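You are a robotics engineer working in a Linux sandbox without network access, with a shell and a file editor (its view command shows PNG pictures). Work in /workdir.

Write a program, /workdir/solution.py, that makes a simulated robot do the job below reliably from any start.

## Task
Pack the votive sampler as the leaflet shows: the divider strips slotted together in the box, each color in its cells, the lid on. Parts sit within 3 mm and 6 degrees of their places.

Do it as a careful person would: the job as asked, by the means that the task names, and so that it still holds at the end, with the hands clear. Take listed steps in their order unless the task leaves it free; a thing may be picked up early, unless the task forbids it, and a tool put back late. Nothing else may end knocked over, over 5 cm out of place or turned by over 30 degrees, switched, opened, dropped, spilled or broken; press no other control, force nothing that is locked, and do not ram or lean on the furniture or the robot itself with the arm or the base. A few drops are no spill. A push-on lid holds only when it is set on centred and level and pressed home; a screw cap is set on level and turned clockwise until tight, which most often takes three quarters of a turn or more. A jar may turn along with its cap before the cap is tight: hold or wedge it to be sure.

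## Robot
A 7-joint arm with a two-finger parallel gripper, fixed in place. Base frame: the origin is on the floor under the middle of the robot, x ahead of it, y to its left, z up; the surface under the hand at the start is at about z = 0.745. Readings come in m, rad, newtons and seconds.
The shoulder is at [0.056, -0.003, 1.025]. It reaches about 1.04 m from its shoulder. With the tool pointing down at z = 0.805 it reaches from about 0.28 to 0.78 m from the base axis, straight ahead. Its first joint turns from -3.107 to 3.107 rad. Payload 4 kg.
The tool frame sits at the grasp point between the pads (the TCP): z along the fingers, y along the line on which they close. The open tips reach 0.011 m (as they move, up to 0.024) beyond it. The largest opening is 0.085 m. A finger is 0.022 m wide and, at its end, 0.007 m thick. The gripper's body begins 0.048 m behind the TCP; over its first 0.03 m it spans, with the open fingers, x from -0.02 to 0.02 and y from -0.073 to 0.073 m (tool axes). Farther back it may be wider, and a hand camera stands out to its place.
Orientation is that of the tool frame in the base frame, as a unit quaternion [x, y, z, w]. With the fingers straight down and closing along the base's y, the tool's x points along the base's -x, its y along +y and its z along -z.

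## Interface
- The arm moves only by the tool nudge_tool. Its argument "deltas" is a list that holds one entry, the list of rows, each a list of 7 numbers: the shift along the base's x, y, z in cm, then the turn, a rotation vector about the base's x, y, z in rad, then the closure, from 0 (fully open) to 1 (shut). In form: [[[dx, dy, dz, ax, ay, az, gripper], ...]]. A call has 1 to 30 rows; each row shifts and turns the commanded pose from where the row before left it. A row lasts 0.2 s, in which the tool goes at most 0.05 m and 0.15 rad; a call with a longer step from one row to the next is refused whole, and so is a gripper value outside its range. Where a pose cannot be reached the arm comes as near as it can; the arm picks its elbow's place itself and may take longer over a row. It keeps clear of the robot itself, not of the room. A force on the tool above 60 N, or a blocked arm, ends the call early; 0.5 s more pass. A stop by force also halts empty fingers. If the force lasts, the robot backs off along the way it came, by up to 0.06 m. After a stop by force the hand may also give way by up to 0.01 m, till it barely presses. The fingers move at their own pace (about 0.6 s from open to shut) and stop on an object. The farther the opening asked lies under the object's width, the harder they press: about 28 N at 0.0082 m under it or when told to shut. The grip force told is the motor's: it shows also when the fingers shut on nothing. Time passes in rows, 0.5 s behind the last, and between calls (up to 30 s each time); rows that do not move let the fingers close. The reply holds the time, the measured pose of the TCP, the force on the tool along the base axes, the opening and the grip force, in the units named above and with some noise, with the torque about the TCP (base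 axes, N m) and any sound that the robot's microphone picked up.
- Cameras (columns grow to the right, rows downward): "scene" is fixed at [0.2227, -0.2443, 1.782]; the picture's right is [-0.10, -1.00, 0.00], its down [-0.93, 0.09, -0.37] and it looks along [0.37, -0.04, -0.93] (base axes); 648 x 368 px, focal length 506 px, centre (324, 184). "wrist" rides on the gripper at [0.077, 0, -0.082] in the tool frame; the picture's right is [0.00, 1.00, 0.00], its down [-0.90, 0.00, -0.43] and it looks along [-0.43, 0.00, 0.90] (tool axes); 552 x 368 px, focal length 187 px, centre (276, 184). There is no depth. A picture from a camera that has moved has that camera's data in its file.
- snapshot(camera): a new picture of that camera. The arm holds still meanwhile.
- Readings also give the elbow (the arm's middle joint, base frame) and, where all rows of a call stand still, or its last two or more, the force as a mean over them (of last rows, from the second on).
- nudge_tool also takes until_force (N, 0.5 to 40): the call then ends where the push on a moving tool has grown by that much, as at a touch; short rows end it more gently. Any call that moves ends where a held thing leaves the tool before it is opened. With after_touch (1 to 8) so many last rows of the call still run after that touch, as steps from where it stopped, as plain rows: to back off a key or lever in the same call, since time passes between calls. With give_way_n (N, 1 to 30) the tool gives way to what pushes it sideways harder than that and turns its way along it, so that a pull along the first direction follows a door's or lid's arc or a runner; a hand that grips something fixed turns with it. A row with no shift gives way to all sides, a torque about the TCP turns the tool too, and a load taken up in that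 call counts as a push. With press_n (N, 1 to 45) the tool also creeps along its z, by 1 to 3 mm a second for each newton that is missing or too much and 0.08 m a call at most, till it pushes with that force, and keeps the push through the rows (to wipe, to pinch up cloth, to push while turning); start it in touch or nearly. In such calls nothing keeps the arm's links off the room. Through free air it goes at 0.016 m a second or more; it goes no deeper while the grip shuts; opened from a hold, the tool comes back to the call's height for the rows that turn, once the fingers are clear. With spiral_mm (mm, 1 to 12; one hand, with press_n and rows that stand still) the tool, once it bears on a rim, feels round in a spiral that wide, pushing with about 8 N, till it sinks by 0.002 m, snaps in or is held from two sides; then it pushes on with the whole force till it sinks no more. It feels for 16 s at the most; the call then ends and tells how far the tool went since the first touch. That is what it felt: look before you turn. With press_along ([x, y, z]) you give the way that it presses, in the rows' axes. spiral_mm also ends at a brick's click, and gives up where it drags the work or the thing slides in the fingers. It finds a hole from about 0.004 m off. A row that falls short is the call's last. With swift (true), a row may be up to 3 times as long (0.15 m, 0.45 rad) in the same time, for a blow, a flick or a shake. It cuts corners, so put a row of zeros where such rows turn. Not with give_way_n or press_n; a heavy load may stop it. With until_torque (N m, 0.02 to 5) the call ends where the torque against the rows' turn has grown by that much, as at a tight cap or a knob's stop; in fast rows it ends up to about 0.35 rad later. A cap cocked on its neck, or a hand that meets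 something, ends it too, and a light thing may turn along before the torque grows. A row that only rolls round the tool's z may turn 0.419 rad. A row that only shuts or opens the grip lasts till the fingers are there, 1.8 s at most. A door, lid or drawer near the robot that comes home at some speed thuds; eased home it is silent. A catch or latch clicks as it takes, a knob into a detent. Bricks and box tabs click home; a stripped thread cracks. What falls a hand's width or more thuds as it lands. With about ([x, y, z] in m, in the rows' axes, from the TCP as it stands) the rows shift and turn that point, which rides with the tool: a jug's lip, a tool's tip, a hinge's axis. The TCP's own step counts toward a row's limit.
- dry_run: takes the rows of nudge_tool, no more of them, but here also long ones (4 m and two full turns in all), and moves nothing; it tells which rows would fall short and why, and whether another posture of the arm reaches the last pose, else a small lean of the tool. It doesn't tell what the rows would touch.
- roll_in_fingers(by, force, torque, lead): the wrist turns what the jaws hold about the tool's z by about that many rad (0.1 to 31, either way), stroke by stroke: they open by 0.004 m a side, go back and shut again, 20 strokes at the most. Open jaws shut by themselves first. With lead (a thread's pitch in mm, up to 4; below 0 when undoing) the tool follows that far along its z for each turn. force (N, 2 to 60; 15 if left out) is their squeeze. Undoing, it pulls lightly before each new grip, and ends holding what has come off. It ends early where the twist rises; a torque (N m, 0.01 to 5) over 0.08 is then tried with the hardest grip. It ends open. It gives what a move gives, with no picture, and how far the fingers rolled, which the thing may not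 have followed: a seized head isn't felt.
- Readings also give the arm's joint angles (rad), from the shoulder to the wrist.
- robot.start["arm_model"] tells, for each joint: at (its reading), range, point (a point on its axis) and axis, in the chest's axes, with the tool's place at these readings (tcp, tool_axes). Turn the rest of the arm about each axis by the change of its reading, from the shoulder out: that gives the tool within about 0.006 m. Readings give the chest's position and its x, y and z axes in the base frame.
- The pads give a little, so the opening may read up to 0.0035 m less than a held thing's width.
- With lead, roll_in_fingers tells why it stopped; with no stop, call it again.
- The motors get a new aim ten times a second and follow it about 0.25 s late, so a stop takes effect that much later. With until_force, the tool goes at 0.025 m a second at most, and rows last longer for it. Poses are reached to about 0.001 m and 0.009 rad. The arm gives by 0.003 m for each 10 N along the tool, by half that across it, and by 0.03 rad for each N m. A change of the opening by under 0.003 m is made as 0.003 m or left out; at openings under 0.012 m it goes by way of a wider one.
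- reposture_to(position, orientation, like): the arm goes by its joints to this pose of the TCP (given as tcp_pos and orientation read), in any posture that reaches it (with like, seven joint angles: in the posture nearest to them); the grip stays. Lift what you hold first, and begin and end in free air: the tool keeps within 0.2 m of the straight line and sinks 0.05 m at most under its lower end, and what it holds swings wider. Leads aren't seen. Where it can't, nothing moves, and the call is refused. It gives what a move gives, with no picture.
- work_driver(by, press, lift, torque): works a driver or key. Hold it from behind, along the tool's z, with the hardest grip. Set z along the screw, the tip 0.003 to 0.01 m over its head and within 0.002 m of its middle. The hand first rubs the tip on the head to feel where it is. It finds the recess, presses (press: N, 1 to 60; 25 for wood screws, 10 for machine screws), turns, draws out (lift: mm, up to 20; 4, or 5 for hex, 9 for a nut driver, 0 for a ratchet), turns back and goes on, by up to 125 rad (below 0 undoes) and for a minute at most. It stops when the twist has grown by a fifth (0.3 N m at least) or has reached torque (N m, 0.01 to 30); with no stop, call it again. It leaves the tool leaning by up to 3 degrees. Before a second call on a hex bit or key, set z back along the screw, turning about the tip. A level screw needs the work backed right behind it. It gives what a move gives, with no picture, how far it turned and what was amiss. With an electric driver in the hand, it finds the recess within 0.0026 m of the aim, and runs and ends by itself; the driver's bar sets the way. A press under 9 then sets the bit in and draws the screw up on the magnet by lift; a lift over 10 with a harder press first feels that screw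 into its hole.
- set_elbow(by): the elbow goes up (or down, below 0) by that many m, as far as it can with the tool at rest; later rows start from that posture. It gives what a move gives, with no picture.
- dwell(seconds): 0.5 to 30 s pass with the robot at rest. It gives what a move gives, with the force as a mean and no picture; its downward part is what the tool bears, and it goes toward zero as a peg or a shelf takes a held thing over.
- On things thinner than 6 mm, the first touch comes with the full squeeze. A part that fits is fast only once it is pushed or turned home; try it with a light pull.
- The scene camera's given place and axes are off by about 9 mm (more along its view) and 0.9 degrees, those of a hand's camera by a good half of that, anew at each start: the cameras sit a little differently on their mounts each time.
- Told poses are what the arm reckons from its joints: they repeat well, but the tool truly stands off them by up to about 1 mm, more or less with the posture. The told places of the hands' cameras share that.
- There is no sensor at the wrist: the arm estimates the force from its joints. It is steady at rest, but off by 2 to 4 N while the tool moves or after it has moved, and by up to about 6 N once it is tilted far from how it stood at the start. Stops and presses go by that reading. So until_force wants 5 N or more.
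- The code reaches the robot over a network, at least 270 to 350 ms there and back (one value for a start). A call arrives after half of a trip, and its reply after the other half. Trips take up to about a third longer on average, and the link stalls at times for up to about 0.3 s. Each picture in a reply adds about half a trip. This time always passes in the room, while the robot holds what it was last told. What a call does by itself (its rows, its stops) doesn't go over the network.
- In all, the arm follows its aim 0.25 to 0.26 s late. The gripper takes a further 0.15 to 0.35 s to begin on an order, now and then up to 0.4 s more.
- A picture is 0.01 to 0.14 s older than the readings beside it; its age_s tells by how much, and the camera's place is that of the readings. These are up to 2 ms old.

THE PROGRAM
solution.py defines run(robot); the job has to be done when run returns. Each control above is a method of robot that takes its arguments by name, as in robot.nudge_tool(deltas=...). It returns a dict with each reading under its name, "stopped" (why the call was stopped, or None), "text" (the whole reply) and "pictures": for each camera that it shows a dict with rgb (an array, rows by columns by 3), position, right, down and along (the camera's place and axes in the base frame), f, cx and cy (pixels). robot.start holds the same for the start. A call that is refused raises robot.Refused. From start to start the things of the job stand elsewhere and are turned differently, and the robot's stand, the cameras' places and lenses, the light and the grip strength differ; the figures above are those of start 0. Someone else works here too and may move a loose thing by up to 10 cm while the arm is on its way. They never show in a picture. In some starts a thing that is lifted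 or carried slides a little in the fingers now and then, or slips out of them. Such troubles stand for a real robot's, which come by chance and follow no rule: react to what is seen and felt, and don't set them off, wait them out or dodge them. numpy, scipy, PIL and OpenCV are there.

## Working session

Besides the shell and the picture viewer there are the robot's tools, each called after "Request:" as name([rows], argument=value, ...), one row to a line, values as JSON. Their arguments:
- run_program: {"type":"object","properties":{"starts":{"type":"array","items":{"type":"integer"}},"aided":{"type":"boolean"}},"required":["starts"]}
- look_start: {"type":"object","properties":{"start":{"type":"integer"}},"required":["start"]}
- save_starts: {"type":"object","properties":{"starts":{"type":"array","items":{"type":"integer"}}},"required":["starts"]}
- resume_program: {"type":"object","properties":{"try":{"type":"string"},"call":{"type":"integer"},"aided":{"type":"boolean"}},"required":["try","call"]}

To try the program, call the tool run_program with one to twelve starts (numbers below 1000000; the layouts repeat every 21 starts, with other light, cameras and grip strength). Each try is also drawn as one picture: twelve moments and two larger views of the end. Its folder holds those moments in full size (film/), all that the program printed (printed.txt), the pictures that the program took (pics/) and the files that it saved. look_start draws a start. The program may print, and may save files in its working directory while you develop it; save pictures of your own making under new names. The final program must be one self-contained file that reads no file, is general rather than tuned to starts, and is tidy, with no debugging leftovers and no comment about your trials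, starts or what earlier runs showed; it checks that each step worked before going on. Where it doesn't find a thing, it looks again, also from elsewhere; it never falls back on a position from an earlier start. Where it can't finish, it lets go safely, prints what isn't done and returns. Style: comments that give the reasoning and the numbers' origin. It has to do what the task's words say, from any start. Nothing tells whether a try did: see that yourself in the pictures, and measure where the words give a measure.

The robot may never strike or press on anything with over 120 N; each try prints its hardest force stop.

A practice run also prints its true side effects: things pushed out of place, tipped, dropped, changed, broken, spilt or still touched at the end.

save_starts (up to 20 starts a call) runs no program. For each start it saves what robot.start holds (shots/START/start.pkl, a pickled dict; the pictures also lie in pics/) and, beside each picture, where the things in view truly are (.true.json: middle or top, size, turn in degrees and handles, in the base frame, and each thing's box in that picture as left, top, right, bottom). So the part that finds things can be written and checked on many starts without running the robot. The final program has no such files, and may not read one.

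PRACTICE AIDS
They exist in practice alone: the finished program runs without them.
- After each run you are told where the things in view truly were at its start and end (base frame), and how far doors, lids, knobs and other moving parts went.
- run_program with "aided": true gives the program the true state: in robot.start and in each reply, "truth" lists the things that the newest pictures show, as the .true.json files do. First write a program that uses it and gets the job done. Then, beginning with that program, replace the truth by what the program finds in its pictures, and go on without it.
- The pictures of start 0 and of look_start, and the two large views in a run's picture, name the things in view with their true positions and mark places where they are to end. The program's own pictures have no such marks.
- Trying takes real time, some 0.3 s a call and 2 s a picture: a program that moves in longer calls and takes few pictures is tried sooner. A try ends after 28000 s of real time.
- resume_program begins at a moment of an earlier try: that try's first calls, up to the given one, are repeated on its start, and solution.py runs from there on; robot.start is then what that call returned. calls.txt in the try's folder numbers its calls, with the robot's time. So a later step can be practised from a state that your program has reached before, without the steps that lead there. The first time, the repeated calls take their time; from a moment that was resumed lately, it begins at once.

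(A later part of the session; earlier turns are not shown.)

```bash
cd /workdir && sed -n 800,1305p solution.py
```

```text
        specks = np.linalg.norm(view.rgb - wax, axis=2) / (np.linalg.norm(wax, axis=2) + 100)
        return sample(specks, view.project(apply(self.pose, near))).max()


def fit_votive(views, colour, middle, rests):
    """The votive that explains the views best, and how well. `middle` is a point on the
    first view's ray to it; `rests` lists how it may rest there: (height, lying, in a cell)."""
    view, closely = views[0], len(views) > 1
    size = view.f * R_MIDDLE / np.linalg.norm(middle - view.eye)        # its radius in pixels
    reaches = (0.6 * size, 0.3 * size + 1, 3, 2)
    best, options = (None, -1.0), []
    for z, lying, in_cell in rests:
        start = view.on_level(view.project(middle), z + (R_MIDDLE if lying else HALF_HIGH))
        # Lying, it leans by its taper.
        for angles in [(yaw, 88.6) for yaw in range(0, 360, 45)] if lying else [(0, 0), (0, 180)][:1 + closely]:
            votive = Votive(colour, pose(start, turn("ZY", angles)), in_cell)
            votive.pose, share = fit(views, votive.pose, votive.marks, (*LEVEL[:5], 0.5 * lying), reaches)
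            # Two views also tell whether it is propped up on something; slight leans are only noise.
            if closely:
                tip = 0 if in_cell else 0.2
                propped, better = fit(views, votive.pose, votive.marks, (*LOOSE[:3], tip, tip, 0.5 * lying), reaches)
                if better > share + 0.1:
                    votive.pose, share = propped, better - 0.05
            # Standing is the likelier, where both would fit.
            options.append((votive, share - 0.05 * votive.lying))
        best = max(options, key=lambda option: option[1])
        if best[1] > 0.88:
            break
    if not closely or best[0] is None:
        return best
    # Which end is which? A wick's contrast is 0.085 or more; that of the camera's grain stays under 0.04.
    wick = max(best[0].wick_contrast(view) for view in views[best[0].lying:]) - 0.06
    alike = [(votive, share) for votive, share in options if abs(votive.pose[:3, 2] @ best[0].pose[:3, 2]) > 0.9]
    return max(alike, key=lambda option: option[1] + 4 * wick * (apply(inv(option[0].pose), views[-1].eye)[2] > 0))


def find_votives(view, rests_at, known=()):
    """The votives in a view besides the known ones: blobs of their colours and width."""
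    found = []
    for colour in LEAFLET[0]:
        mask = cv2.medianBlur(np.uint8(view.mask(colour)), 3)
        for votive in known:
            mask[cv2.dilate(votive.outline(view), np.ones((5, 5), np.uint8)) * (votive.colour == colour) > 0] = 0
        for _ in range(8):
            depth = cv2.distanceTransform(mask, cv2.DIST_L2, 5)
            if depth.max() < 4:
                break
            # The middle of the ridge that runs through the deepest pixel.
            _, ridges = cv2.connectedComponents(np.uint8(depth > 0.8 * depth.max()))
            uv = np.argwhere(ridges == ridges.flat[depth.argmax()]).mean(0)[::-1]
            middle = view.on_level(uv, RIM_Z + BOARD + HALF_HIGH)
            radius = depth.max() / view.f * apply(inv(view.pose), middle)[2]
            cv2.circle(mask, uv.round().astype(int), int(1.3 * depth.max()) + 1, 0, -1)
            if radius > 0.5 * R_MIDDLE and np.linalg.norm(middle - view.eye) < 0.55:
                votive, share = fit_votive([view], colour, middle, rests_at(middle))
                if share > 0.5 and all(np.linalg.norm(votive.middle - v.middle) > 1.5 * R_FOOT for v in (*known, *found)):
                    found.append(votive)
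                    mask[cv2.dilate(votive.outline(view), np.ones((3, 3), np.uint8)) > 0] = 0
    return found


# --------------------------------------------------------------------- lid

# The lid's frame lies in the middle of its top, under the knob.
LID = np.array([(x, y, z) for x in (-LID_HALF, LID_HALF) for y in (-LID_HALF, LID_HALF) for z in (0, -LID_HIGH)])
SKIRT = np.array([LID_HALF * (out + s * along) - LID_HIGH * UP for out, along in SIDES for s in np.linspace(-1, 1, 12)])


def lid_marks(view, lid, reach):
    """The lid's outline, and the edges of its window and of its ribbon cross, which looks brown in the shade."""
    yield Marks(view, lid, *silhouette(view, lid, LID), view.mask("lid", "ribbon"), reach)
    for out, along in SIDES:
        for side in (along, -along):
            edge = straight_edge(view, lid, RIBBON_HALF * side + 25 * MM * out, RIBBON_HALF * side + 76 * MM * out, side, 12)
            yield Marks(view, lid, *edge, view.mask("ribbon", "brown"), reach)
            edge = straight_edge(view, lid, WINDOW_HALF * out + 12 * MM * side, WINDOW_HALF * out + 62 * MM * side, -out, 12)
            yield Marks(view, lid, *edge, view.mask("lid"), min(reach, 6))


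def find_lid(view, site):
    """The lid's pose, from its ribbon cross; None if the view does not show it."""
    step = 3 * MM
    grid = floor_grid(view.eye, 0.39, step)
    offsets = floor_grid(np.zeros(2), 0.09, step)
    # It stands on the mat or the table, unless it has been dropped on the box.
    for z in site.board_z + LID_HIGH + np.array([0, 25, 50]) * MM:
        ribbon = view.from_above(view.mask("ribbon"), grid, z)
        best = (0.0, None)
        for yaw in range(-45, 45, 5):
            local = np.sort(np.abs(offsets @ turn("z", yaw)[:2, :2]), -1)
            arms = (local[..., 1] > 20 * MM) & (local[..., 1] < LID_HALF)
            cross, beside = arms & (local[..., 0] < RIBBON_HALF), arms & (local[..., 0] > 2 * RIBBON_HALF)
            score = cv2.filter2D(ribbon, -1, cross / cross.sum() - beside / beside.sum(), borderType=cv2.BORDER_CONSTANT)
            at = np.unravel_index(score.argmax(), score.shape)
            if score[at] > best[0]:
                best = (score[at], pose([*grid[at], z], turn("z", yaw)))
        if best[0] > 0.25 and site.holds(best[1][:3, 3]):
            lid, share = fit([view], best[1], lid_marks, LOOSE, (14, 10, 6, 3, 2, 2))
            if share > 0.65:
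                return lid
    return None

# ------------------------------------------------------------ the workplace

def cuboid(T, half):
    """The distance field of a cuboid, negative inside."""
    to_local = inv(T)

    def distance(points):
        q = np.abs(apply(to_local, points)) - half
        return np.linalg.norm(np.maximum(q, 0), axis=-1) + np.minimum(q.max(-1), 0)
    return distance


def cylinder(T, radius, low, high):
    """The distance field of a cylinder on the z axis of T."""
    to_local = inv(T)

    def distance(points):
        local = apply(to_local, points)
        q = np.stack([np.hypot(local[..., 0], local[..., 1]) - radius,
                      np.maximum(low - local[..., 2], local[..., 2] - high)], -1)
        return np.linalg.norm(np.maximum(q, 0), axis=-1) + np.minimum(q.max(-1), 0)
    return distance


class Site:
    """What stays put: the table, the packing board with its mat, and the leaflet,
    cartons and walls behind and beside it."""

    def __init__(self, views, box):
        self.board_z, self.table_z = box[2, 3] + BOARD, box[2, 3] + TABLE
        # The board is the rectangle round the mat, seen in whichever views show it.
        grid = floor_grid(box[:2, 3], 0.55, 2 * MM)
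        mat = np.uint8(sum(view.from_above(view.mask("mat"), grid, self.board_z) for view in views) > 0.9)
        mat = cv2.morphologyEx(mat, cv2.MORPH_OPEN, np.ones((7, 7), np.uint8))
        _, parts, stats, _ = cv2.connectedComponentsWithStats(cv2.dilate(mat, np.ones((9, 9), np.uint8)))
        local = (grid[(parts == 1 + stats[1:, 4].argmax()) & (mat > 0)] - box[:2, 3]) @ box[:2, :2]
        low, high = np.percentile(local, [0.2, 99.8], axis=0)
        self.half = (high - low) / 2
        self.frame = box @ pose([*(low + high) / 2, BOARD])
        back = self.half[0]
        # The leaflet, 0.42 m wide, stands 13 mm behind the board and leans back by 30 degrees.
        leaflet = self.frame @ pose([back + 13 * MM, 0, TABLE - BOARD], turn("y", 30))
        self.board = ("mat", self.frame @ pose([0, 0, (TABLE - BOARD) / 2]), np.array([*self.half, (BOARD - TABLE) / 2]))
        self.fixed = [
            cuboid(self.frame @ pose([0, 0, -0.5 + TABLE - BOARD]), [2, 2, 0.5]),
            cuboid(self.frame @ pose([0, 0, -0.1]), [*self.half, 0.1]),
            cuboid(leaflet @ pose([0.1, 0, 0]), [0.1, 0.22, 0.32]),
            # The cartons begin 0.11 m behind the board, the walls 0.14 m beside it.
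            cuboid(self.frame @ pose([back + 0.61, 0, 0]), [0.5, 2, 2]),
            *(cuboid(self.frame @ pose([0, side * (self.half[1] + 0.64), 0]), [2, 0.5, 2]) for side in (1, -1))]

    def inset(self, point):
        """How far inside the board's outline a point lies."""
        return (self.half - np.abs(apply(inv(self.frame), point)[:2])).min()

    def ground(self, point):
        return self.board_z if self.inset(point) > 0 else self.table_z

    def holds(self, point):
        """Whether a thing may lie there: in front of the leaflet, the cartons and the walls."""
        return self.inset(point) > -0.3 and min(distance(point) for distance in self.fixed[2:]) > 10 * MM


class Scene:
    """Where everything is believed to be."""

    def __init__(self, views, box):
        self.site, self.box = Site(views, box), box
        self.strips = []            # (colour, pose) of those outside the box
        self.rack = []              # the blocks in which they stood, as solids: (colour, pose, half sizes)
        self.seated = 0             # how many strips are in the box
        self.votives = []           # those not packed yet
        self.packed = {}            # by cell, which is (row from the back, column from the left)
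        self.lid = None

    def in_box(self, point, margin=0.0):
        return np.abs(apply(inv(self.box), point)[:2]).max() < BOX_OUT + margin

    def cell_pose(self, cell):
        return self.box @ pose([(1 - cell[0]) * PITCH, (1 - cell[1]) * PITCH, FLOOR + HALF_HIGH])

    def rests_at(self, point):
        """How a votive may rest near a point: (height, lying, in a cell)."""
        rim, rests = self.box[2, 3], []
        if self.in_box(point, 10 * MM):
            top = rim + FLOOR + STRIP_HIGH
            rests += [(rim + FLOOR, False, True), (top, False, False), (top, True, False)]
        if self.site.holds(point) and not self.in_box(point):
            rests += [(self.site.ground(point), lying, False) for lying in (False, True)]
        return rests

    def notice(self, view):
        """Bring the loose votives up to date with a view."""
        self.votives = [votive for votive in self.votives if not votive.is_gone(view)]
        for new in find_votives(view, self.rests_at, list(self.packed.values())):
            others = [old for old in self.votives if np.linalg.norm(old.middle - new.middle) > 30 * MM]
            well_seen = new.in_sight(view) > 0.9 and np.linalg.norm(new.middle - view.eye) < 0.38
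            if well_seen or len(others) == len(self.votives):
                self.votives = others + [new]

    def box_solids(self):
        """The box's walls, the guides on two of them, and the strips that are seated."""
        solids = [("white", pose(BOX_TOP * out + BOARD / 2 * UP, turn("z", bearing(out))), np.array([1.5, 76.5, 17]) * MM)
                  for out, _ in SIDES]
        solids += [("brown", pose(np.array([x, y, -17]) * MM), np.array([5, 2.5, 13]) * MM) for x in (-25, 25) for y in (-71, 71)]
        solids += [(colour, seat @ pose(STRIP_MIDDLE), STRIP_HALVES) for colour, seat in SEATS[:self.seated]]
        return [(colour, self.box @ T, half) for colour, T, half in solids]

    def known_solids(self):
        floor = ("ground", self.box @ pose([0, 0, (FLOOR + BOARD) / 2]), np.array([LID_HALF, LID_HALF, (FLOOR - BOARD) / 2]))
        lid = [] if self.lid is None else [("ground", self.lid @ pose(LID.mean(0)), LID.max(0) - LID.mean(0))]
        return [self.site.board, floor, *lid, *self.box_solids(), *self.rack_solids()]

    def rack_solids(self, without=None):
        return self.rack + [(colour, T @ pose(STRIP_MIDDLE), STRIP_HALVES) for colour, T in self.strips if T is not without]

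    def obstacles(self, without=None, hollow=False):
        """Distance fields, those of the table and the board first. Unless `hollow`, the box counts as full."""
        box = [(None, self.box @ pose([0, 0, BOARD / 2]), [LID_HALF, LID_HALF, -BOARD / 2])]
        solids = self.rack_solids(without) + (self.box_solids() if hollow else box)
        fields = self.site.fixed + [cuboid(T, half) for _, T, half in solids]
        fields += [votive.distance_field() for votive in (*self.votives, *self.packed.values()) if votive is not without]
        if self.lid is not None and self.lid is not without:
            fields += [cuboid(self.lid @ pose([0, 0, -LID_HIGH / 2]), [LID_HALF, LID_HALF, LID_HIGH / 2]),
                       cylinder(self.lid, KNOB_R, 0, KNOB_HIGH)]
        return fields

    def free_spots(self, without, near):
        """Places on the mat where a thing can be put down, the handiest first."""
        obstacles = self.obstacles(without)[2:]
        spots = floor_grid(self.box[:2, 3], 0.36, 0.03).reshape(-1, 2)
        spots = np.column_stack([spots, np.full(len(spots), self.site.board_z)])
        room = np.min([distance(spots + 5 * MM * UP) for distance in obstacles], axis=0)
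        # The arm is at its freest about 0.52 m from the shoulder.
        cost = (np.abs(np.linalg.norm((spots - SHOULDER)[:, :2], axis=1) - 0.52) - np.minimum(room, 0.08)
                + 0.3 * np.linalg.norm(spots - near, axis=1))
        return [spots[k] for k in np.argsort(cost) if room[k] > 42 * MM and self.site.inset(spots[k]) > 40 * MM]


def clearance(T, shape, obstacles):
    """The least distance between a shape of balls at the pose T and the obstacles."""
    points = apply(T, shape[:, :3])
    return min((distance(points) - shape[:, 3]).min() for distance in obstacles)


def awkwardness(T):
    """Degrees by which the hand is turned from straight down with the camera outward."""
    heading, tilt, roll = hand_angles(T)
    return 0.15 * abs(heading - outward(T[:3, 3])) + abs(tilt) + 3 * abs(roll)


# ---------------------------------------------------------------- planning

RELEASE_PLAY, REACH_PLAYS = 7 * MM, (18 * MM, 10 * MM)      # by how much the fingers are opened wider than a votive
KNOB_GAP = 45 * MM
LID_SEAT = (FLOOR + LID_HIGH) * UP      # the lid comes to rest on a ledge, level with the box's floor
HOVER = 35 * MM * UP
TIGHT = 1.2 * MM                        # the least room for the fingers; the cells leave them 3 mm at best


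def grip_pose(tilt, depth, past):
    """The tool's pose in a votive's frame: tilted from its axis, with the fingertips' lowest
    corner `depth` under its top and their middle `past` its axis."""
    R = hand(0, tilt)
    on_axis = HALF_HIGH - depth - past * R[2, 2] + 11 * MM * abs(R[2, 0])
    return pose(on_axis * UP + (past - tip_reach(2 * R_TOP)) * R[:, 2], R)


# A packed votive stands 17 mm over the rim, where the fingers must stay:
# the shallow grip lets it down the last 3 mm between the opening pads.
INTO_CELL = [grip_pose(tilt, 19 * MM, 6 * MM) for tilt in (0, 7, -7, 14, 21, 28)]
OUT_OF_CELL = [grip_pose(tilt, 14 * MM, 6 * MM) for tilt in (0, 7, -7)]
TO_STAND = [grip_pose(tilt, 30 * MM, 6 * MM) for tilt in (0, 15, -15, 30, 40)]
# A lying votive is raised by a quarter turn of the hand, within its tilts of -43 to 67 degrees. From the
# side, the tips go well past the axis where there is room, lest a short slide take it out of the pads.
TO_RAISE = [grip_pose(tilt, 33 * MM, 11 * MM) for tilt in (60, -35, 65, -30, -42, 52)]
TO_LAY = [grip_pose(side * (90 + tilt), 33 * MM, past * MM)
          for past in (11, 4) for tilt in (0, 15, -15, 30, -30, 40, -40) for side in (1, -1)]
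# One that has rolled up against something is taken by its ends, with the tips 4 mm short of the wick, or off its middle.
TO_LAY += [pose([-4 * MM - tip_reach(VOTIVE_HIGH), 0, 0], turn("YZ", [90, angle])) for angle in (90, -90)]
TO_LAY += [grip_pose(tilt, depth * MM, 4 * MM) for depth in (21, 47) for tilt in (90, -90)]


def width_in(grip):
    """A votive's width between the pads."""
    return VOTIVE_HIGH if abs(grip[2, 1]) > 0.5 else 2 * R_TOP


def spun(T, angles=range(0, 360, 15)):
    """A votive's pose turned about its own axis, counting from where its y lies level."""
    axis = T[:3, 2]
    across = unit(np.cross(UP, axis)) if lean(axis) % 175 > 5 else unit(np.cross(axis, (T[:3, 3] - SHOULDER) * [1, 1, 0]))
    level = pose(T[:3, 3], np.column_stack([np.cross(across, axis), across, axis]))
    return [level @ pose(R=turn("z", angle)) for angle in angles]


def tool_fits(T, gaps, obstacles, margin, most_roll=20):
    """Whether the hand can come down to this pose, with the fingers at these openings."""
    _, tilt, roll = hand_angles(T)
    return (-43 < tilt < 67 and abs(roll) < most_roll and reachable(T) and reachable(shifted(T, HOVER), 0.5)
            and all(clearance(T, hand_shape(gap), obstacles) > margin for gap in gaps))


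def find_way(scene, start, goal, shape, without=None):
    """The corners of the lowest way that is clear, so that whatever slips does not fall far; None if there is none."""
    obstacles, middle = scene.obstacles(without), pose(apply(scene.box, [-0.05, 0, 0]), hand(0, 10))
    best = (0.0, None)
    for z in min(start[2, 3], goal[2, 3]) + np.array([0, 10, 20, 30, 45, 60, 75, 90, 110, 130, 160]) * MM:
        # Far out, the arm may not rise that high.
        rises = ([at_height(T, h) for h in np.linspace(max(z, T[2, 3]), T[2, 3], 6)] for T in (start, goal))
        first, last = (next((T for T in rise if reachable(T, 1)), rise[-1]) for rise in rises)
        for via in ([], [eased(first), eased(last)], [eased(first), at_height(middle, z), eased(last)]):
            way = [first, *via, last]
            steps = [T for A, B in zip(way, way[1:]) for T in spaced(A, B, 12 * MM, 5)]
            if all(reachable(T, 1) for T in steps):
                best = max(best, (min(clearance(T, shape, obstacles) for T in steps), way), key=lambda b: b[0])
            if best[0] > 12 * MM:
                return way
    return best[1]


def load_shape(points):
    """Points of a held thing as balls. It may slide or swing in the fingers, so it is given 18 mm more all round."""
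    return np.pad(points, ((0, 0), (0, 1)), constant_values=18 * MM)


class Transfer:
    """A way to take a thing to a goal: the grasp, the opening for it, and the thing's pose in the hand."""

    def __init__(self, grasp, gap, held, goal):
        self.grasp, self.gap, self.held, self.goal = grasp, gap, held, goal


def find_grasp(T, grip, obstacles):
    """The least awkward way to take a votive at T with a grip, and the opening for it; None if there is no room."""
    grasps = sorted((frame @ grip for frame in spun(T)), key=awkwardness)
    width = width_in(grip)
    return next(((grasp, width + play) for play, margin in zip(REACH_PLAYS, (4 * MM, TIGHT)) for grasp in grasps
                 if tool_fits(grasp, (width + play, width), obstacles, margin)), None)


def fitting_goals(grip, goals, obstacles):
    """The goals at which the hand can let go of that grip. They come in groups, of which the first is liked best."""
    return (goal for group in goals for goal in sorted(group, key=lambda goal: awkwardness(goal @ grip))
            if tool_fits(goal @ grip, (width_in(grip), width_in(grip) + RELEASE_PLAY), obstacles, TIGHT))


def plan_transfer(T, grips, goals, obstacles, wanted=lambda goal: True):
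    """The first grip with which the hand fits both at the votive's pose T and at one of the goals."""
    for grip in grips:
        found = find_grasp(T, grip, obstacles)
        for goal in filter(wanted, fitting_goals(grip, goals, obstacles)) if found else []:
            return Transfer(*found, inv(grip), goal)
    return None


def plan_into_cell(scene, votive, cell):
    """Straight into the cell, with the fingers on a diagonal: that is where the neighbours leave room."""
    goal = shifted(scene.cell_pose(cell), 3.2 * MM * UP)
    choices = [goal @ pose(R=turn("z", corner + off)) for corner in (45, -45, 135, -135) for off in (0, 6, -6)]
    grips = OUT_OF_CELL if votive.in_cell else INTO_CELL
    return plan_transfer(votive.pose, grips, [choices], scene.obstacles(votive))


def plan_aside(scene, votive):
    """Onto a free spot: standing if the hand can turn it that far, else lying so that it then can."""
    obstacles, spots = scene.obstacles(votive), scene.free_spots(votive, votive.middle)
    standing = [spun(pose(spot + HALF_HIGH * UP)) for spot in spots]
    transfer = plan_transfer(votive.pose, OUT_OF_CELL if votive.in_cell else TO_STAND + TO_RAISE, standing, obstacles)
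    if transfer:
        return transfer
    grips = [grip for grip in TO_RAISE if next(fitting_goals(grip, standing, obstacles), None) is not None]
    lying = [[T for yaw in range(0, 360, 30) for T in spun(pose(spot + R_MIDDLE * UP, turn("ZY", [yaw, 90])), (0, 180))]
             for spot in spots[:40]]

    def can_be_raised(goal):
        """Also if it rolls round a little."""
        rolled = (pose(goal[:3, 3], turn("z", off) @ goal[:3, :3]) for off in (-10, 10))
        return all(any(find_grasp(T, grip, obstacles) for grip in grips) for T in rolled)

    return plan_transfer(votive.pose, TO_LAY, lying, obstacles, can_be_raised)


def plan_lid(scene):
    """The least awkward way to take the lid by its knob and set it on the box, by any quarter turn."""
    lid, obstacles = scene.lid, scene.obstacles(scene.lid)
    seats = [scene.box @ pose(LID_SEAT, turn("z", 90 * quarter)) for quarter in range(4)]
    options = []
    for tilt in range(0, 50, 5):
        # The tool's axis meets the knob's 7 mm under its top, and the fingertips' lowest corner stays 2 mm over the lid.
        R = hand(0, tilt)
        past = (KNOB_HIGH - 9 * MM - 11 * MM * R[2, 0]) / -R[2, 2]
        grip = pose((KNOB_HIGH - 7 * MM) * UP + (past - tip_reach(2 * KNOB_R)) * R[:, 2], R)
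        for held in (inv(pose(R=turn("z", spin)) @ grip) for spin in range(0, 360, 15)):
            grasp = lid @ inv(held)
            if tool_fits(grasp, [KNOB_GAP], obstacles, 2 * MM):
                options += [Transfer(grasp, KNOB_GAP, held, seat) for seat in seats
                            if tool_fits(seat @ inv(held), [KNOB_GAP], obstacles, 2 * MM)]
    options.sort(key=lambda t: awkwardness(t.grasp) + awkwardness(t.goal @ inv(t.held)))
    return next((t for t in options if find_way(scene, shifted(t.grasp, HOVER), shifted(t.goal, 2 * HOVER) @ inv(t.held),
                                                load_shape(apply(t.held, SKIRT)), lid)), None)


def plan_strip(strip, obstacles):
    """A grasp near the middle of a standing strip, as deep as there is room for, and the opening for it."""
    # At a tilt of 3 degrees the camera is right over the strip's end, where sliding down does not shift it.
    for (depth, gap), tilt, x in product(((22, 18), (22, 13), (17, 13), (12, 13)), (3, 6, 10, 15, 22), (0, -8, 8)):
        grasp = strip @ pose([x * MM, 0, 0], hand(0, tilt)) @ pose([0, 0, depth * MM - tip_reach(0)])
        # The fingers, 22 mm wide, have to go into the 47 mm between the other two strips.
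        if x + depth * np.sin(np.radians(tilt)) < 10 and tool_fits(grasp, [gap * MM], obstacles, 2 * MM):
            return grasp, gap * MM
    return None


# A grip on a fallen strip: the tool's pose in the strip's frame, the fingers' openings from first
# to last, the strip's pose in the hand once they have shut, and the angle by which they swing it.
Grip = namedtuple("Grip", "grasp gaps held swing")
SWINGS = (0, 10, 20, 30, 40)      # the steeper the lower pad meets the strip, the sooner it pushes it away


def face_grips():
    """If the strip leans or lies, the hand may stay more upright than it. The lower pad then takes the strip's
    upper edge along as it shuts, and has to go so far that the other edge comes free of what it lies on."""
    for x, way, tilt, swing, side in product(range(-56, 57, 14), (0, 180), (0, 15, -15), SWINGS, (1, -1)):
        stroke = (STRIP_HIGH + 4 * MM) * np.tan(np.radians(swing))
        gap = round(2 * stroke + 14 * MM, 3)
        tips = pose([x * MM, 0, 0], hand(way, tilt)) @ pose([0, 0, (16 - abs(tilt) / 5) * MM])
        grasp = pose(R=turn("x", side * swing)) @ pose([0, -side * stroke, 0]) @ tips @ pose(-tip_reach(gap) * UP)
        yield Grip(grasp, (gap, gap / 2, STRIP_THICK), pose(tip_reach(0) * UP) @ inv(tips), swing)


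def edge_grips():
    """On the long edges of a strip that lies flat, with the fingertips level with its underside."""
    for x, way, side, play in product(range(-70, 71, 14), (0, 180), (90, -90), (10 * MM, 5 * MM, 16 * MM)):
        frame = pose(STRIP_MIDDLE + [x * MM, 0, 0], turn("x", side) @ hand(way))
        grasp = frame @ pose([0, 0, STRIP_THICK / 2 - tip_reach(STRIP_HIGH)])
        yield Grip(grasp, (STRIP_HIGH + play, STRIP_HIGH), inv(grasp), 0)


def laid_flat(strip):
    """A leaning strip's pose if it lay flat at the height of its lower edge, which the fingertips have to reach."""
    roll = wrap(bearing(strip[2, 1:3]), 180)
    flat = strip @ pose(STRIP_MIDDLE, turn("x", roll)) @ pose(-STRIP_MIDDLE)
    return shifted(flat, -STRIP_HIGH / 2 * abs(np.sin(np.radians(roll))) * UP)


def fitting_grips(strip, grips, obstacles, margins=(5 * MM, 1.5 * MM)):
    """The grips for which there is room: first the roomy ones, with little swing, handy and near the middle."""
    grips = sorted(grips, key=lambda g: (g.swing, awkwardness(strip @ g.grasp) + 0.5 * abs(g.grasp[0, 3]) / MM))
    return (grip for margin in margins for grip in grips
            if reachable(strip @ grip.grasp @ pose(-HOVER)) and tool_fits(strip @ grip.grasp, grip.gaps, obstacles, margin, 75))


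def plan_stand(scene, strip):
    """Take a strip by its faces, to stand it on a free stretch of the mat."""
    obstacles = scene.obstacles(strip)
    goals = [pose(spot + STRIP_HIGH * UP, turn("z", yaw))
             for spot in scene.free_spots(strip, strip[:3, 3]) for yaw in range(0, 360, 45)]
    for grip in fitting_grips(strip, face_grips(), scene.obstacles(strip, hollow=True)):
        for goal in goals:
            if (tool_fits(goal @ inv(grip.held), [15 * MM], obstacles, 2 * MM) and min(map(scene.site.inset, apply(goal, STRIP))) > 15 * MM
                    and clearance(goal, load_shape(STRIP_FACE), obstacles[2:]) > 0):
                return Transfer(strip @ grip.grasp, grip.gaps[0], grip.held, goal)
    return None


def plan_overhang(scene, strip):
    """Take a flat strip by its edges, to lay it on the lid with an end in the air, where a finger can get under it."""
    lid, obstacles = scene.lid, scene.obstacles(strip)
    # Its middle lies 14 to 26 mm inside the lid's outline; it runs across the arm's line, upper edge toward the robot.
    middles = [apply(lid, inset * out + along * s * 12 * MM + STRIP_THICK / 2 * UP)
               for out, along in SIDES for inset in (54 * MM, 66 * MM) for s in range(-5, 6)]
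    goals = [pose(middle, turn("ZX", [outward(middle) + way, -way])) @ pose(-STRIP_MIDDLE)
             for middle in sorted(middles, key=lambda middle: np.linalg.norm(middle - SHOULDER)) for way in (90, -90)]
    goals = [goal for goal in goals if cylinder(lid, KNOB_R, 0, KNOB_HIGH)(apply(goal, STRIP_FACE)).min() > 10 * MM]
    # The fingertips may touch the board.
    grips = list(fitting_grips(laid_flat(strip), edge_grips(), scene.obstacles(strip, hollow=True)[2:]))
    for swing in SWINGS[2:] if grips else ():
        scoops = [grip for grip in face_grips() if abs(grip.grasp[0, 3]) > 50 * MM and grip.swing == swing]
        good = [goal for goal in goals if any(fitting_grips(goal, scoops, obstacles, [5 * MM]))]
        # Far out, the hand has to lean, and the strip then touches down with its upper edge.
        for grip, slant, goal in product(grips, (0, 10, 20), good):
            release = pose(R=turn("x", slant * np.sign(goal[2, 1]))) @ grip.grasp
            if tool_fits(shifted(goal, 6 * MM * UP) @ release, grip.gaps, obstacles, 0, most_roll=25):
                return Transfer(laid_flat(strip) @ grip.grasp, grip.gaps[0], inv(release), goal)
    return None


def plan_push(scene, strip):
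    """Where shut fingers can come down behind a strip's end, and the least shift along it that gives room to grip it."""
    flat, obstacles = laid_flat(strip), scene.obstacles(strip, hollow=True)[2:]
    face, heading = np.pad(STRIP_FACE, ((0, 0), (0, 1))), wrap(bearing(strip[:3, 0]), 180)
    for length, end in product((25, 40, 55, 70), (1, -1)):
        way = -end * np.linspace(0, length * MM, 8)[:, None] * unit(strip[:3, 0] * [1, 1, 0])
        if (all(clearance(shifted(strip, shift + 2 * MM * UP), face, obstacles) > 0 for shift in way)
                and any(fitting_grips(shifted(flat, way[-1]), edge_grips(), obstacles, [2 * MM]))):
            # The fingertips go well under a point of the end, or else just over what the strip lies on.
            for margin, under, tilt, z in product((2 * MM, 0), (2 * MM, MM / 2), (0, 12, 25), (14, 18, 10, 22, 6, 26, 2)):
                tips, R = apply(strip, [end * (STRIP_HALF + 13 * MM), 0, -z * MM]), hand(heading, tilt)
                start = pose(tips + (11 * MM * R[2, 0] - under) * UP - tip_reach(0) * R[:, 2], R)
                # Just over their tips the fingers bulge, as if they stood 7 mm apart.
                if all(tool_fits(shifted(start, shift), [7 * MM], obstacles, margin) for shift in way):
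                    return start, way[-1]
    return None
```

```bash
cd /workdir && sed -n 1305,1620p solution.py
```

```text
    return None

# ----------------------------------------------------------------- the job

CELLS = [(row, column) for row in range(3) for column in range(3)]
CENTRED = 2.2 * MM              # of the 3 mm allowed, 0.8 mm is kept back for the error of the measurement


def need(condition, otherwise):
    if not condition:
        raise Retry(otherwise)


class Job:
    def __init__(self, robot):
        self.arm = Arm(robot)
        self.scene = None
        self.load = None            # while something is held: its points in the tool frame, as balls
        self.taken_at = None        # and the tool's pose and opening when it was taken
        self.astray = None          # while a strip neither stands on the mat nor is seated: where it was last
        self.reviewed = False       # whether the full box has been looked over
        self.closed = False

    # ---- moving

    def travel(self, goal):
        """Go to a pose, round whatever is in the way."""
        arm, shape = self.arm, hand_shape(round(self.arm.gap, 3))
        if self.load is None:
            arm.untwist(apply(self.scene.box, [-0.08, 0, 0.22]))
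        way = find_way(self.scene, arm.aim, goal, shape if self.load is None else np.vstack([shape, self.load]))
        need(way, "no clear way was found")
        for T in way + [goal]:
            if misfit(arm.aim, T)[0] > MM or misfit(arm.aim, T)[1] > 1:
                arm.raise_elbow()
                arm.move(T, speed=0.22 if self.load is None else 0.15)
                self.check_hold()
                need(not arm.reply["stopped"], "the arm was stopped on its way")
        need(arm.settle(goal) if misfit(arm.tcp, goal)[0] > 0.7 * MM else True, "a pose was out of reach")

    def check_hold(self):
        if self.load is not None and self.arm.gap < 0.6 * self.taken_at[1]:
            # A leaning strip that was taken by its edges may stand up between the pads.
            self.taken_at = (self.taken_at[0], self.arm.gap)
            need(abs(self.arm.gap - STRIP_THICK) > MM, "it turned in the fingers")
            self.unload()
            raise Retry("it slipped out of the fingers")

    def unload(self):
        if self.load is not None and self.astray is not None:
            self.astray = apply(self.arm.tcp, self.load[:, :3]).mean(0)
        self.load = None

    def take(self, grasp, width, points, to_ground=False):
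        """Come down on a thing and grip it; `points` outline it in the base frame.
        With `to_ground`, the fingertips feel for what it lies on."""
        arm = self.arm
        free = arm.move(grasp @ pose([0, 0, 2 * MM * to_ground]), speed=0.05, touch=10)
        need(free or to_ground and misfit(arm.tcp, grasp)[0] < 2.5 * MM, "the fingers met something")
        # The pads give, so the opening may read up to 3.5 mm less than the width.
        need(max(width - 4 * MM, width / 2) < arm.grip(0) < width + 2.5 * MM, "the grip did not close on it")
        self.load = load_shape(apply(inv(arm.tcp), points))
        self.taken_at = (arm.tcp, arm.gap)

    def lift(self, height):
        self.arm.move(shifted(self.arm.aim, height * UP), speed=0.06)
        self.check_hold()

    def lower(self, goal, touch):
        """Let the load down until it is at the goal or bears on something; tells how much too high it is."""
        self.arm.move(goal, speed=0.05, touch=touch)
        self.check_hold()
        return self.arm.tcp[2, 3] - goal[2, 3]

    def release(self, gap):
        self.arm.grip(gap)
        self.unload()
        self.lift(40 * MM)

    # ---- looking

    def look_at(self, target, offsets):
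        """A view of a point, between the open fingers, from the first of the offsets that the camera can take."""
        self.arm.grip(FULL_GAP)
        obstacles = self.scene.obstacles()
        for offset in np.asarray(offsets):
            eye = target + offset
            poses = [camera_at(eye, outward(eye) + swing, tilt)
                     for swing in range(-90, 91, 30) for tilt in range(-15, 60, 10)]
            # The clearest part of the picture lies 17 degrees from the fingers' direction.
            off_axis = [np.degrees(np.arccos(unit(-offset) @ T[:3, :3] @ turn("y", -17)[:, 2])) for T in poses]
            for k in np.argsort([angle + 0.5 * awkwardness(T) for angle, T in zip(off_axis, poses)]):
                if off_axis[k] < 25 and reachable(poses[k]) and clearance(poses[k], hand_shape(FULL_GAP), obstacles) > 12 * MM:
                    self.travel(poses[k])
                    return self.arm.look()
        raise Retry("there was no place to look from")

    def overview(self, box, spots):
        """Views from high over these spots of the box's frame. Shut fingers hide the least."""
        self.arm.grip(0)
        for x, y in spots:
            goals = (pose(apply(box, [x, y, 0.19]), hand(0, tilt)) for tilt in (25, 40, 10))
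            goal = next(filter(reachable, goals), None)
            if goal is not None:
                (self.arm.move if self.scene is None else self.travel)(goal)
                yield self.arm.look()

    def start(self, again):
        """Find the box, and calibrate the camera on it from all round. At a second
        attempt a doubtful find will do, as the calibration fits nothing else."""
        arm = self.arm
        # The arm may be handed over in any posture; this pose is well above all that is on the table.
        with suppress(arm.robot.Refused):
            arm.reposture(pose([0.5, -0.1, RIM_Z + 0.23], hand(0, 25)))
        for view in self.overview(pose([0.56, 0, RIM_Z + 0.04]), [(-0.06, y) for y in (-0.1, -0.3, 0.1)]):
            balance(view)
            score, box = first_sight(view)
            if score > (0.3 if again else 0.6):
                break
        else:
            raise Retry("the box was not found")
        views = list(self.overview(box, [(-0.06, 0), (-0.06, -0.3), (-0.06, 0.25)]))
        # From straight above, no outer wall is taken for the rim.
        _, box = first_sight(views[0])
        away, close = outward(box[:3, 3]), []
        above = camera_at(box[:3, 3] + [-0.03, 0, 0.2], away, 20)
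        arm.move(above)
        arm.grip(FULL_GAP)
        for swing, tilt in ((0, 25), (100, 25), (100, 0), (0, 0), (-100, 0), (-100, 25)):
            eye = box[:3, 3] + 0.152 * UP + turn("z", away + swing)[:, 0] * (-0.03 if tilt else 0.03)
            arm.raise_elbow()
            arm.move(camera_at(eye, away + swing, tilt))
            close.append(arm.look())
        arm.move(above)
        box = calibrate(close + views, box)
        need(box is not None, "the camera could not be calibrated")
        self.scene = Scene(views, box)
        for view in views:
            self.take_in(view)
        if not self.all_found():
            self.survey()
        # Each strip stands in a pair of blocks, 20 by 14 by 8 mm, that will stay behind.
        self.scene.rack = [("brown", T @ pose([x, 0, 4 * MM - STRIP_HIGH]), np.array([10, 7, 4]) * MM)
                           for _, T in self.scene.strips for x in (-60 * MM, 60 * MM)]

    def take_in(self, view):
        """Note all that an overview shows."""
        scene = self.scene
        scene.notice(view)
        lid = find_lid(view, scene.site)
        scene.lid = scene.lid if lid is None else lid
        for colour, T in find_strips(view, scene.box) if self.seeks_strips() else []:
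            scene.strips = [old for old in scene.strips if misfit(old[1], T)[0] > 15 * MM] + [(colour, T)]

    def seeks_strips(self):
        """Not while one is astray: in a single view, it could pass for a standing one."""
        return self.scene.seated < len(SEATS) and self.astray is None

    def all_found(self):
        scene = self.scene
        return (len(scene.votives) + len(scene.packed) >= len(CELLS) and scene.lid is not None
                and not (self.seeks_strips() and len(scene.strips) + scene.seated < len(SEATS)))

    def survey(self, thorough=False):
        """Look over the table again from three places, and from more if `thorough` or while anything is missing."""
        scene, arm = self.scene, self.arm
        arm.move(at_height(arm.aim, max(arm.aim[2, 3], scene.box[2, 3] + 0.12)))
        spots = [(-0.06, 0), (-0.06, -0.3), (-0.06, 0.25),
                 (-0.2, 0.2), (-0.2, 0.42), (0.03, 0.35), (0.03, -0.15), (-0.2, -0.3), (-0.2, -0.05)]
        if self.seeks_strips():
            scene.strips = []
        for k, view in enumerate(self.overview(scene.box, spots)):
            if k == 0:
                self.track_box(view)
            self.take_in(view)
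            if k >= 2 and not thorough and self.all_found():
                break

    def track_box(self, view):
        """Follow the box, which is loose; tells whether it is where it was, give or take a nudge."""
        scene = self.scene
        box, share = fit([view], scene.box, box_marks, LEVEL, (5, 3, 2, 2))
        if share < 0.6:
            score, rough = spot_box(view, scene.box[:3, 3], 0.15)
            if score < 0.25:
                return False
            yaw = bearing(scene.box[:3, 0]) + wrap(bearing(rough[:3, 0]) - bearing(scene.box[:3, 0]), 90)
            box, share = fit([view], pose([*rough[:2, 3], scene.box[2, 3]], turn("z", yaw)), box_marks, LEVEL, (10, 5, 2, 2))
            if share < 0.75:
                return False
        for votive in scene.packed.values():
            votive.pose = box @ inv(scene.box) @ votive.pose
        shift, scene.box = misfit(scene.box, box)[0], box
        return shift < 8 * MM

    # ---- strips

    def next_strip(self, again):
        colour, seat = SEATS[self.scene.seated]
        # One that slips over its seat mostly falls into it.
        if not (again and self.strip_sits(colour, seat)):
            if self.astray is not None:
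                return self.recover_strip(colour)
            self.place_strip(colour, seat)
        self.scene.seated += 1
        self.astray = None

    def place_strip(self, colour, seat):
        arm, scene = self.arm, self.scene
        choice = [T for c, T in scene.strips if c == colour]
        if not choice:
            # It may have been knocked over in the rack, which stands 0.17 m to the right of the box.
            self.astray = apply(scene.box, [0.03, -0.17, 0])
            raise Retry(f"no {colour} strip was found")
        held = self.take_strip(min(choice, key=lambda T: misfit(T, scene.box)[0]))

        def tool(T):
            return scene.box @ T @ inv(held)

        for _ in range(4):
            # Over the mat, the end under the camera shows best. It may have slid in the fingers.
            self.travel(tool(seat @ pose([18 * MM, 0, 30 * MM - FLOOR])))
            view = arm.look()
            if not self.track_box(view):
                self.survey()
                continue
            held = held @ pose([strip_end(view, arm.tcp @ held, 1, 8 * MM) or 0, 0, 0])
            # The bevels on its corners, the slots and the guides catch it from 2 mm off.
            arm.settle(tool(seat @ pose([0, 0, 28 * MM - FLOOR])))
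            high = self.lower(tool(shifted(seat, -4 * MM * UP)), touch=10) - 4 * MM
            # If it has slid down, it is home with the hand higher; its far end tells.
            if high < 2.5 * MM or strip_end(arm.look(), scene.box @ seat, -1, 1.5 * MM) is not None:
                break
            held = self.level_strip(held)
        else:
            raise Retry("the strip does not go in")
        self.release(15 * MM)
        need(self.strip_sits(colour, seat), f"the {colour} strip does not sit in its place")

    def strip_sits(self, colour, seat):
        """Look at a strip's place from aslant, where standing too high shows as a shift to the side."""
        scene = self.scene
        place = scene.box @ seat
        offsets = sorted((apply(place, [-0.02, y, 0.15]) - place[:3, 3] for y in (-0.06, 0.06)), key=lambda offset: offset[0])
        view = self.look_at(place[:3, 3], offsets + [(-0.05, 0.05, 0.17)])
        self.track_box(view)
        place = scene.box @ seat
        seen, share = fit([view], place, partial(divider_marks, colour), (0, 5 * MM, 0, 0, 0, 0.05), (3, 2), place[:3, :3])
        return share > 0.6 and misfit(seen, place)[0] < 2 * MM and misfit(seen, place)[1] < 2

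    def take_strip(self, strip):
        """Take a standing strip; tells its pose in the hand."""
        arm, scene = self.arm, self.scene
        view = self.look_at(strip[:3, 3], [(-0.02, 0, 0.17), (-0.06, 0, 0.17)])
        scene.notice(view)
        found, share = fit([view], strip, strip_marks, LEVEL, (5, 3, 2))
        need(share > 0.45, "the strip was moved")
        found = pose(found[:3, 3], turn("z", wrap(bearing(found[:3, 0]), 180)))
        plan = plan_strip(found, scene.obstacles(strip))
        need(plan, "the strip cannot be gripped")
        grasp, gap = plan
        arm.grip(gap)
        self.travel(shifted(grasp, HOVER))
        self.take(grasp, STRIP_THICK, apply(found, [(x, 0, -STRIP_HIGH) for x in np.linspace(-1, 1, 15) * STRIP_HALF]))
        scene.strips, self.astray = [other for other in scene.strips if other[1] is not strip], strip[:3, 3]
        # The pads turn it into their plane.
        held = pose((inv(arm.tcp) @ found)[:3, 3] * [1, 0, 1], hand(0, hand_angles(arm.tcp)[1]).T)
        self.lift(20 * MM)
        return held

    def level_strip(self, held):
        """Press the held strip on the rim, across a corner of the box: that sets it
        level in the fingers and tells its height there."""
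        arm, box = self.arm, self.scene.box
        arm.move(at_height(arm.aim, (box @ pose([0, 0, 50 * MM]) @ inv(held))[2, 3]), speed=0.05)
        across = box @ pose([-28 * MM, 28 * MM, STRIP_HIGH], turn("z", 45))
        self.travel(shifted(across, 25 * MM * UP) @ inv(held))
        self.lower(shifted(across, -12 * MM * UP) @ inv(held), touch=12)
        held = inv(arm.tcp) @ at_height(arm.tcp @ held, across[2, 3])
        self.lift(25 * MM)
        return held

    def recover_strip(self, colour):
        """Find the strip that is astray and stand it on the mat, or else push it to where it can be gripped."""
        scene = self.scene
        near = np.array([*self.astray[:2], scene.box[2, 3]])
        views = [self.look_at(near, [(x * wide, y * wide, 0.17) for wide in (0.08, 0.06, 0.04, 0.02)])
                 for x, y in ((-1, -1), (1, -1), (1, 1), (-1, 1))]
        self.track_box(views[-1])
        scene.strips = [other for other in scene.strips if other[0] != "astray"]
        strip = find_fallen(views, colour, scene.known_solids(), near)
        need(strip is not None, f"a {colour} strip has fallen and is not found")
        if lean(strip[:3, 2]) < 6 and strip[2, 3] < scene.box[2, 3] + 5 * MM and not scene.in_box(strip[:3, 3]):
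            scene.strips.append((colour, pose(strip[:3, 3], turn("z", bearing(strip[:3, 0])))))
            self.astray = None
            return
        scene.strips.append(("astray", strip))
        if not plan_stand(scene, strip):
            self.measure_lid()
            overhang = plan_overhang(scene, strip)
            if not overhang:
                return self.push_strip(strip)
            self.move_strip(overhang, np.ptp(apply(inv(overhang.grasp) @ strip, STRIP)[:, 1]))
            strip = overhang.goal
        self.move_strip(plan_stand(scene, strip), STRIP_THICK)

    def move_strip(self, transfer, width):
        """Take the strip that is astray, by its faces or its edges, to the transfer's goal."""
        arm, scene = self.arm, self.scene
        need(transfer, "the fallen strip cannot be gripped")
        arm.grip(transfer.gap)
        self.travel(transfer.grasp @ pose(-HOVER))
        self.take(transfer.grasp, width, apply(transfer.grasp @ transfer.held, STRIP_FACE), to_ground=width > STRIP_THICK)
        scene.strips.pop()
        tool = transfer.goal @ inv(transfer.held) @ inv(transfer.grasp) @ arm.tcp
        self.lift(30 * MM)
```

```bash
cd /workdir && sed -n 1620,1870p solution.py
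```

```text
        self.lift(30 * MM)
        self.travel(shifted(tool, HOVER))
        need(self.lower(shifted(tool, -12 * MM * UP), touch=7) < 24 * MM, "the strip met something on its way down")
        self.release(width + 10 * MM)
        scene.strips.append(("astray", transfer.goal))

    def push_strip(self, strip):
        """Push a strip out of a narrow place, by its end."""
        arm, plan = self.arm, plan_push(self.scene, strip)
        need(plan, "the fallen strip cannot be reached")
        start, shift = plan
        arm.grip(0)
        self.travel(shifted(start, HOVER))
        self.lower(start, touch=6)
        self.astray = apply(strip, STRIP_MIDDLE) + shift
        # The board is loose too, and slides at about 12 N.
        need(arm.move(shifted(arm.aim, shift + 2 * MM * unit(shift)), speed=0.03, touch=9), "the fallen strip is stuck")
        self.lift(40 * MM)

    # ---- votives

    def fill(self, cell):
        """Bring a votive of the cell's colour into it, or else to a free spot from where it can go there."""
        scene, colour = self.scene, LEAFLET[cell[0]][cell[1]]
        # A votive that has fallen into the box is in the way and is dealt with first.
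        choice = ([v for v in scene.votives if scene.in_box(v.middle)]
                  or [v for v in scene.votives if v.colour == colour])
        need(choice, f"no {colour} votive was found")
        # A far votive needs a tilted hand, for which there is most room early on.
        choice.sort(key=lambda v: (plan_into_cell(scene, v, cell) is None, v.lying, -np.linalg.norm(v.middle - SHOULDER)))
        votive = self.inspect(choice[0])
        direct = plan_into_cell(scene, votive, cell) if votive.colour == colour else None
        # One that is just off the middle of its cell is left alone if the fingers find no room.
        if not self.accept(votive, CENTRED if direct else 3 * MM):
            transfer = direct or plan_aside(scene, votive)
            neighbours = [v for v in scene.votives if 0 < np.linalg.norm(v.middle - votive.middle) < 4 * R_TOP]
            if neighbours and not transfer:
                votive = self.inspect(min(neighbours, key=lambda v: np.linalg.norm(v.middle - votive.middle)))
                transfer = plan_aside(scene, votive)
            need(transfer, f"a {votive.colour} votive cannot be gripped")
            self.accept(self.carry(votive, transfer, cell if direct else None), CENTRED)

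    def accept(self, votive, within):
        """Count a votive as packed if it stands in a cell of its colour, this near to the middle."""
        scene = self.scene
        for cell in CELLS:
            off = votive.middle - scene.cell_pose(cell)[:3, 3]
            if (LEAFLET[cell[0]][cell[1]] == votive.colour and np.hypot(*off[:2]) < within
                    and abs(off[2]) < 4 * MM and lean(votive.pose[:3, 2]) < 5):
                scene.votives = [v for v in scene.votives if v is not votive]
                scene.packed[cell] = votive
                return True
        return False

    def inspect(self, rough):
        """Measure a votive in two close views, and see which end has the wick."""
        scene = self.scene
        back = turn("z", outward(rough.middle))
        first = self.look_at(rough.middle, [back @ [x, 0, 0.17] for x in (-0.02, -0.06, 0.03, -0.1, -0.14)])
        if scene.in_box(rough.middle):
            self.track_box(first)
        scene.notice(first)
        near = [v for v in scene.votives if v.colour == rough.colour and np.linalg.norm(v.middle - rough.middle) < 30 * MM]
        need(near, "the votive was moved")
        rough = near[0]
        if rough.lying:
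            # The hand looks most easily toward the robot, so the far end is tried first.
            ends = sorted((side * unit(rough.pose[:3, 2] * [1, 1, 0]) for side in (1, -1)), key=lambda d: -d @ back[:, 0])
            offsets = [far * turn("z", aside) @ end + high * UP
                       for aside in (0, 25, -25, 45, -45) for far, high in ((0.12, 0.13), (0.11, 0.16)) for end in ends]
        else:
            offsets = [back @ [x, y, 0.16] for x in (-0.03, -0.08, 0.02, -0.13) for y in (0.06, -0.06)]
        second = self.look_at(rough.middle, offsets)
        votive, share = fit_votive([first, second], rough.colour, rough.middle, scene.rests_at(rough.middle))
        need(share > 0.55, "the votive was moved")
        scene.votives = [v for v in scene.votives if v is not rough] + [votive]
        return votive

    def carry(self, votive, transfer, cell):
        """Take a votive to the transfer's goal, which may be a cell; tells where it then is."""
        arm, scene = self.arm, self.scene
        self.approach(transfer, votive.pose, votive.marks, "the votive was moved")
        width = width_in(inv(transfer.held))
        self.take(transfer.grasp, width, apply(votive.pose, VOTIVE))
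        held = inv(arm.tcp) @ transfer.grasp @ transfer.held
        scene.votives = [v for v in scene.votives if v is not votive]
        self.lift(45 * MM if votive.in_cell else 15 * MM)
        goal, above = transfer.goal, (25 * MM - FLOOR if cell else 30 * MM) * UP
        self.travel(shifted(goal, above) @ inv(held))
        for _ in range(3):
            view, box = arm.look(), scene.box
            if cell:
                need(self.track_box(view), "the box was moved")
                goal = scene.box @ inv(box) @ goal
            before, held = held, self.votive_in_hand(view, votive.colour, held)
            if misfit(before, held)[0] < 5 * MM and misfit(before, held)[1] < 4:
                break
            arm.settle(shifted(goal, above) @ inv(held))
        tool = shifted(goal, -(5 if cell else 3) * MM * UP) @ inv(held)
        if cell:
            tips = apply(tool, hand_shape(width)[:, :3])[:, 2].min()
            tool = shifted(tool, max(0, scene.box[2, 3] + 1.5 * MM - tips) * UP)
        arm.settle(at_height(tool, arm.aim[2, 3] - 8 * MM))
        high = self.lower(tool, touch=7)
        need(high < 9 * MM or not cell, "the votive met something on its way down")
        self.release(width + RELEASE_PLAY)
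        arm.grip(FULL_GAP)
        view = arm.look()
        if cell:
            self.track_box(view)
            goal = scene.cell_pose(cell)
        placed = Votive(votive.colour, goal, in_cell=cell is not None)
        placed.pose, share = fit([view], goal, placed.marks, (10 * MM, 10 * MM, 0, 0, 0, 0.2 * placed.lying), (6, 3, 2))
        need(share > 0.55, "the votive did not stay where it was put")
        scene.votives.append(placed)
        return placed

    def approach(self, transfer, T, marks, otherwise):
        """Hover over a grasp and take a last look, as things may be moved while the arm is on its way."""
        self.arm.grip(transfer.gap)
        self.travel(shifted(transfer.grasp, HOVER))
        seen, share = fit([self.arm.look()], T, marks, (5 * MM, 5 * MM, 0, 0, 0, 0), (5, 3, 2))
        need(share > 0.5 and misfit(seen, T)[0] < 3 * MM, otherwise)

    def votive_in_hand(self, view, colour, held):
        """Where a held votive has slid to. One view hardly tells a swing between the
        pads from a shift, so a swing is believed only where it fits clearly better."""
        tcp, marks = self.arm.tcp, Votive(colour, None).marks
        fits = [fit([view], tcp @ held, marks, (2 * MM, MM, 12 * MM, 0, swing, 0), (18, 10, 5, 3, 2), tcp[:3, :3])
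                for swing in (0, 0.15)]
        seen, share = fits[int(fits[1][1] > fits[0][1] + 0.1)]
        need(share > 0.5, "the votive is not seen in the hand")
        return inv(tcp) @ seen

    def check_votives(self):
        """Look at all the packed votives once more: a later one may have nudged an earlier."""
        scene = self.scene
        views = [self.look_at(scene.box[:3, 3], [(x, y, 0.19) for x in (-0.01, -0.05)]) for y in (0.03, -0.03)]
        self.track_box(views[1])
        packed, scene.packed = scene.packed, {}
        for votive in packed.values():
            votive.pose, share = fit(views, votive.pose, votive.marks, (5 * MM, 5 * MM, 0, 0, 0, 0), (4, 2, 2))
            if share < 0.5 or not self.accept(votive, CENTRED):
                scene.votives.append(votive)
        self.reviewed = True

    # ---- lid

    def close_box(self):
        arm, scene = self.arm, self.scene
        if self.measure_lid():
            return
        transfer = plan_lid(scene)
        need(transfer, "the lid cannot be gripped")
        self.approach(transfer, scene.lid, lid_marks, "the lid was moved")
        self.take(transfer.grasp, 2 * KNOB_R, apply(scene.lid, SKIRT))
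        self.lift(70 * MM if scene.in_box(scene.lid[:3, 3], LID_HALF) else 15 * MM)
        held, goal, scene.lid = transfer.held, transfer.goal, None
        # Its skirt clears the wicks from 56 mm over its seat, and meets the rim at 30 mm.
        self.travel(shifted(goal, 70 * MM * UP) @ inv(held))
        for height in (70 * MM, 40 * MM):
            arm.settle(shifted(goal, height * UP) @ inv(held))
            seen, share = fit([arm.look()], arm.tcp @ held, lid_marks, (6 * MM, 3 * MM, 10 * MM, 0.05, 0.15, 0.05),
                              (16, 8, 4, 2, 2), arm.tcp[:3, :3])
            need(share > 0.6, "the lid is not seen in the hand")
            held = inv(arm.tcp) @ seen
        arm.settle(shifted(goal, 35 * MM * UP) @ inv(held))
        home = shifted(goal, -10 * MM * UP) @ inv(held)
        need(self.lower(home, touch=10) < 25 * MM, "the lid does not go over the rim")
        self.lower(home, touch=20)
        self.release(40 * MM)
        scene.lid = goal
        need(self.measure_lid(), "the lid does not sit on the box")

    def measure_lid(self):
        """Measure the lid in two close views; tells whether it is on the box as it should be."""
        scene = self.scene
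        need(scene.lid is not None, "the lid was not found")
        back = turn("z", outward(scene.lid[:3, 3]))
        views = [self.look_at(scene.lid[:3, 3], [back @ [x, y, 0.19] for x in (-0.03, -0.07, -0.11, -0.15)]) for y in (0.04, -0.04)]
        lid = find_lid(views[1], scene.site)
        need(lid is not None, "the lid was moved")
        scene.lid, share = fit(views, lid, lid_marks, LOOSE, (3, 2, 2))
        need(share > 0.6, "the lid was moved")
        # Only over the rim can it sink this low here. It may have drawn the loose box along by the rim's chamfer.
        off = inv(scene.box @ pose(LID_SEAT)) @ scene.lid
        self.closed = np.hypot(*off[:2, 3]) < 10 * MM and abs(off[2, 3]) < 2.5 * MM and lean(off[:3, 2]) < 2
        return self.closed

    # ---- the whole

    def let_go(self):
        """Put back what is held, or else set it down where it is, and get clear."""
        arm = self.arm
        with suppress(Retry):
            if self.load is not None:
                self.travel(shifted(self.taken_at[0], HOVER))
        with suppress(Retry):
            if self.load is not None:
                # A tapered votive can also be squeezed upward in the fingers.
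                self.lower(at_height(arm.aim, self.taken_at[0][2, 3] - 30 * MM), touch=7)
        self.release(min(arm.gap + 10 * MM, FULL_GAP))

    def step(self, again):
        """Do the next thing on the leaflet; `again` if the last attempt at it failed."""
        if self.scene is None:
            self.start(again)
        elif self.scene.seated < len(SEATS):
            self.next_strip(again)
        elif len(self.scene.packed) < len(CELLS):
            self.fill(next(cell for cell in CELLS if cell not in self.scene.packed))
        elif not self.reviewed:
            self.check_votives()
        else:
            self.close_box()

    def pack(self):
        """Work through the leaflet; tells what stood in the way, if anything."""
        failures, trouble = 0, "the steps kept undoing each other"
        for _ in range(50):
            try:
                if failures and self.scene is not None:
                    self.survey(thorough=failures > 1)
                self.step(again=failures > 0)
                failures = 0
            except (Retry, self.arm.robot.Refused) as why:
                failures, trouble = failures + 1, why
                self.let_go()
            if self.closed or failures > 5:
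                break
        self.lift(60 * MM)
        return trouble


def run(robot):
    job = Job(robot)
    trouble = job.pack()
    if job.closed:
        print("The sampler is packed.")
    else:
        strips, votives = (job.scene.seated, len(job.scene.packed)) if job.scene else (0, 0)
        print(f"Not done, as {trouble}: {len(SEATS) - strips} strips, "
              f"{len(CELLS) - votives} votives and the lid are not in their places.")
```

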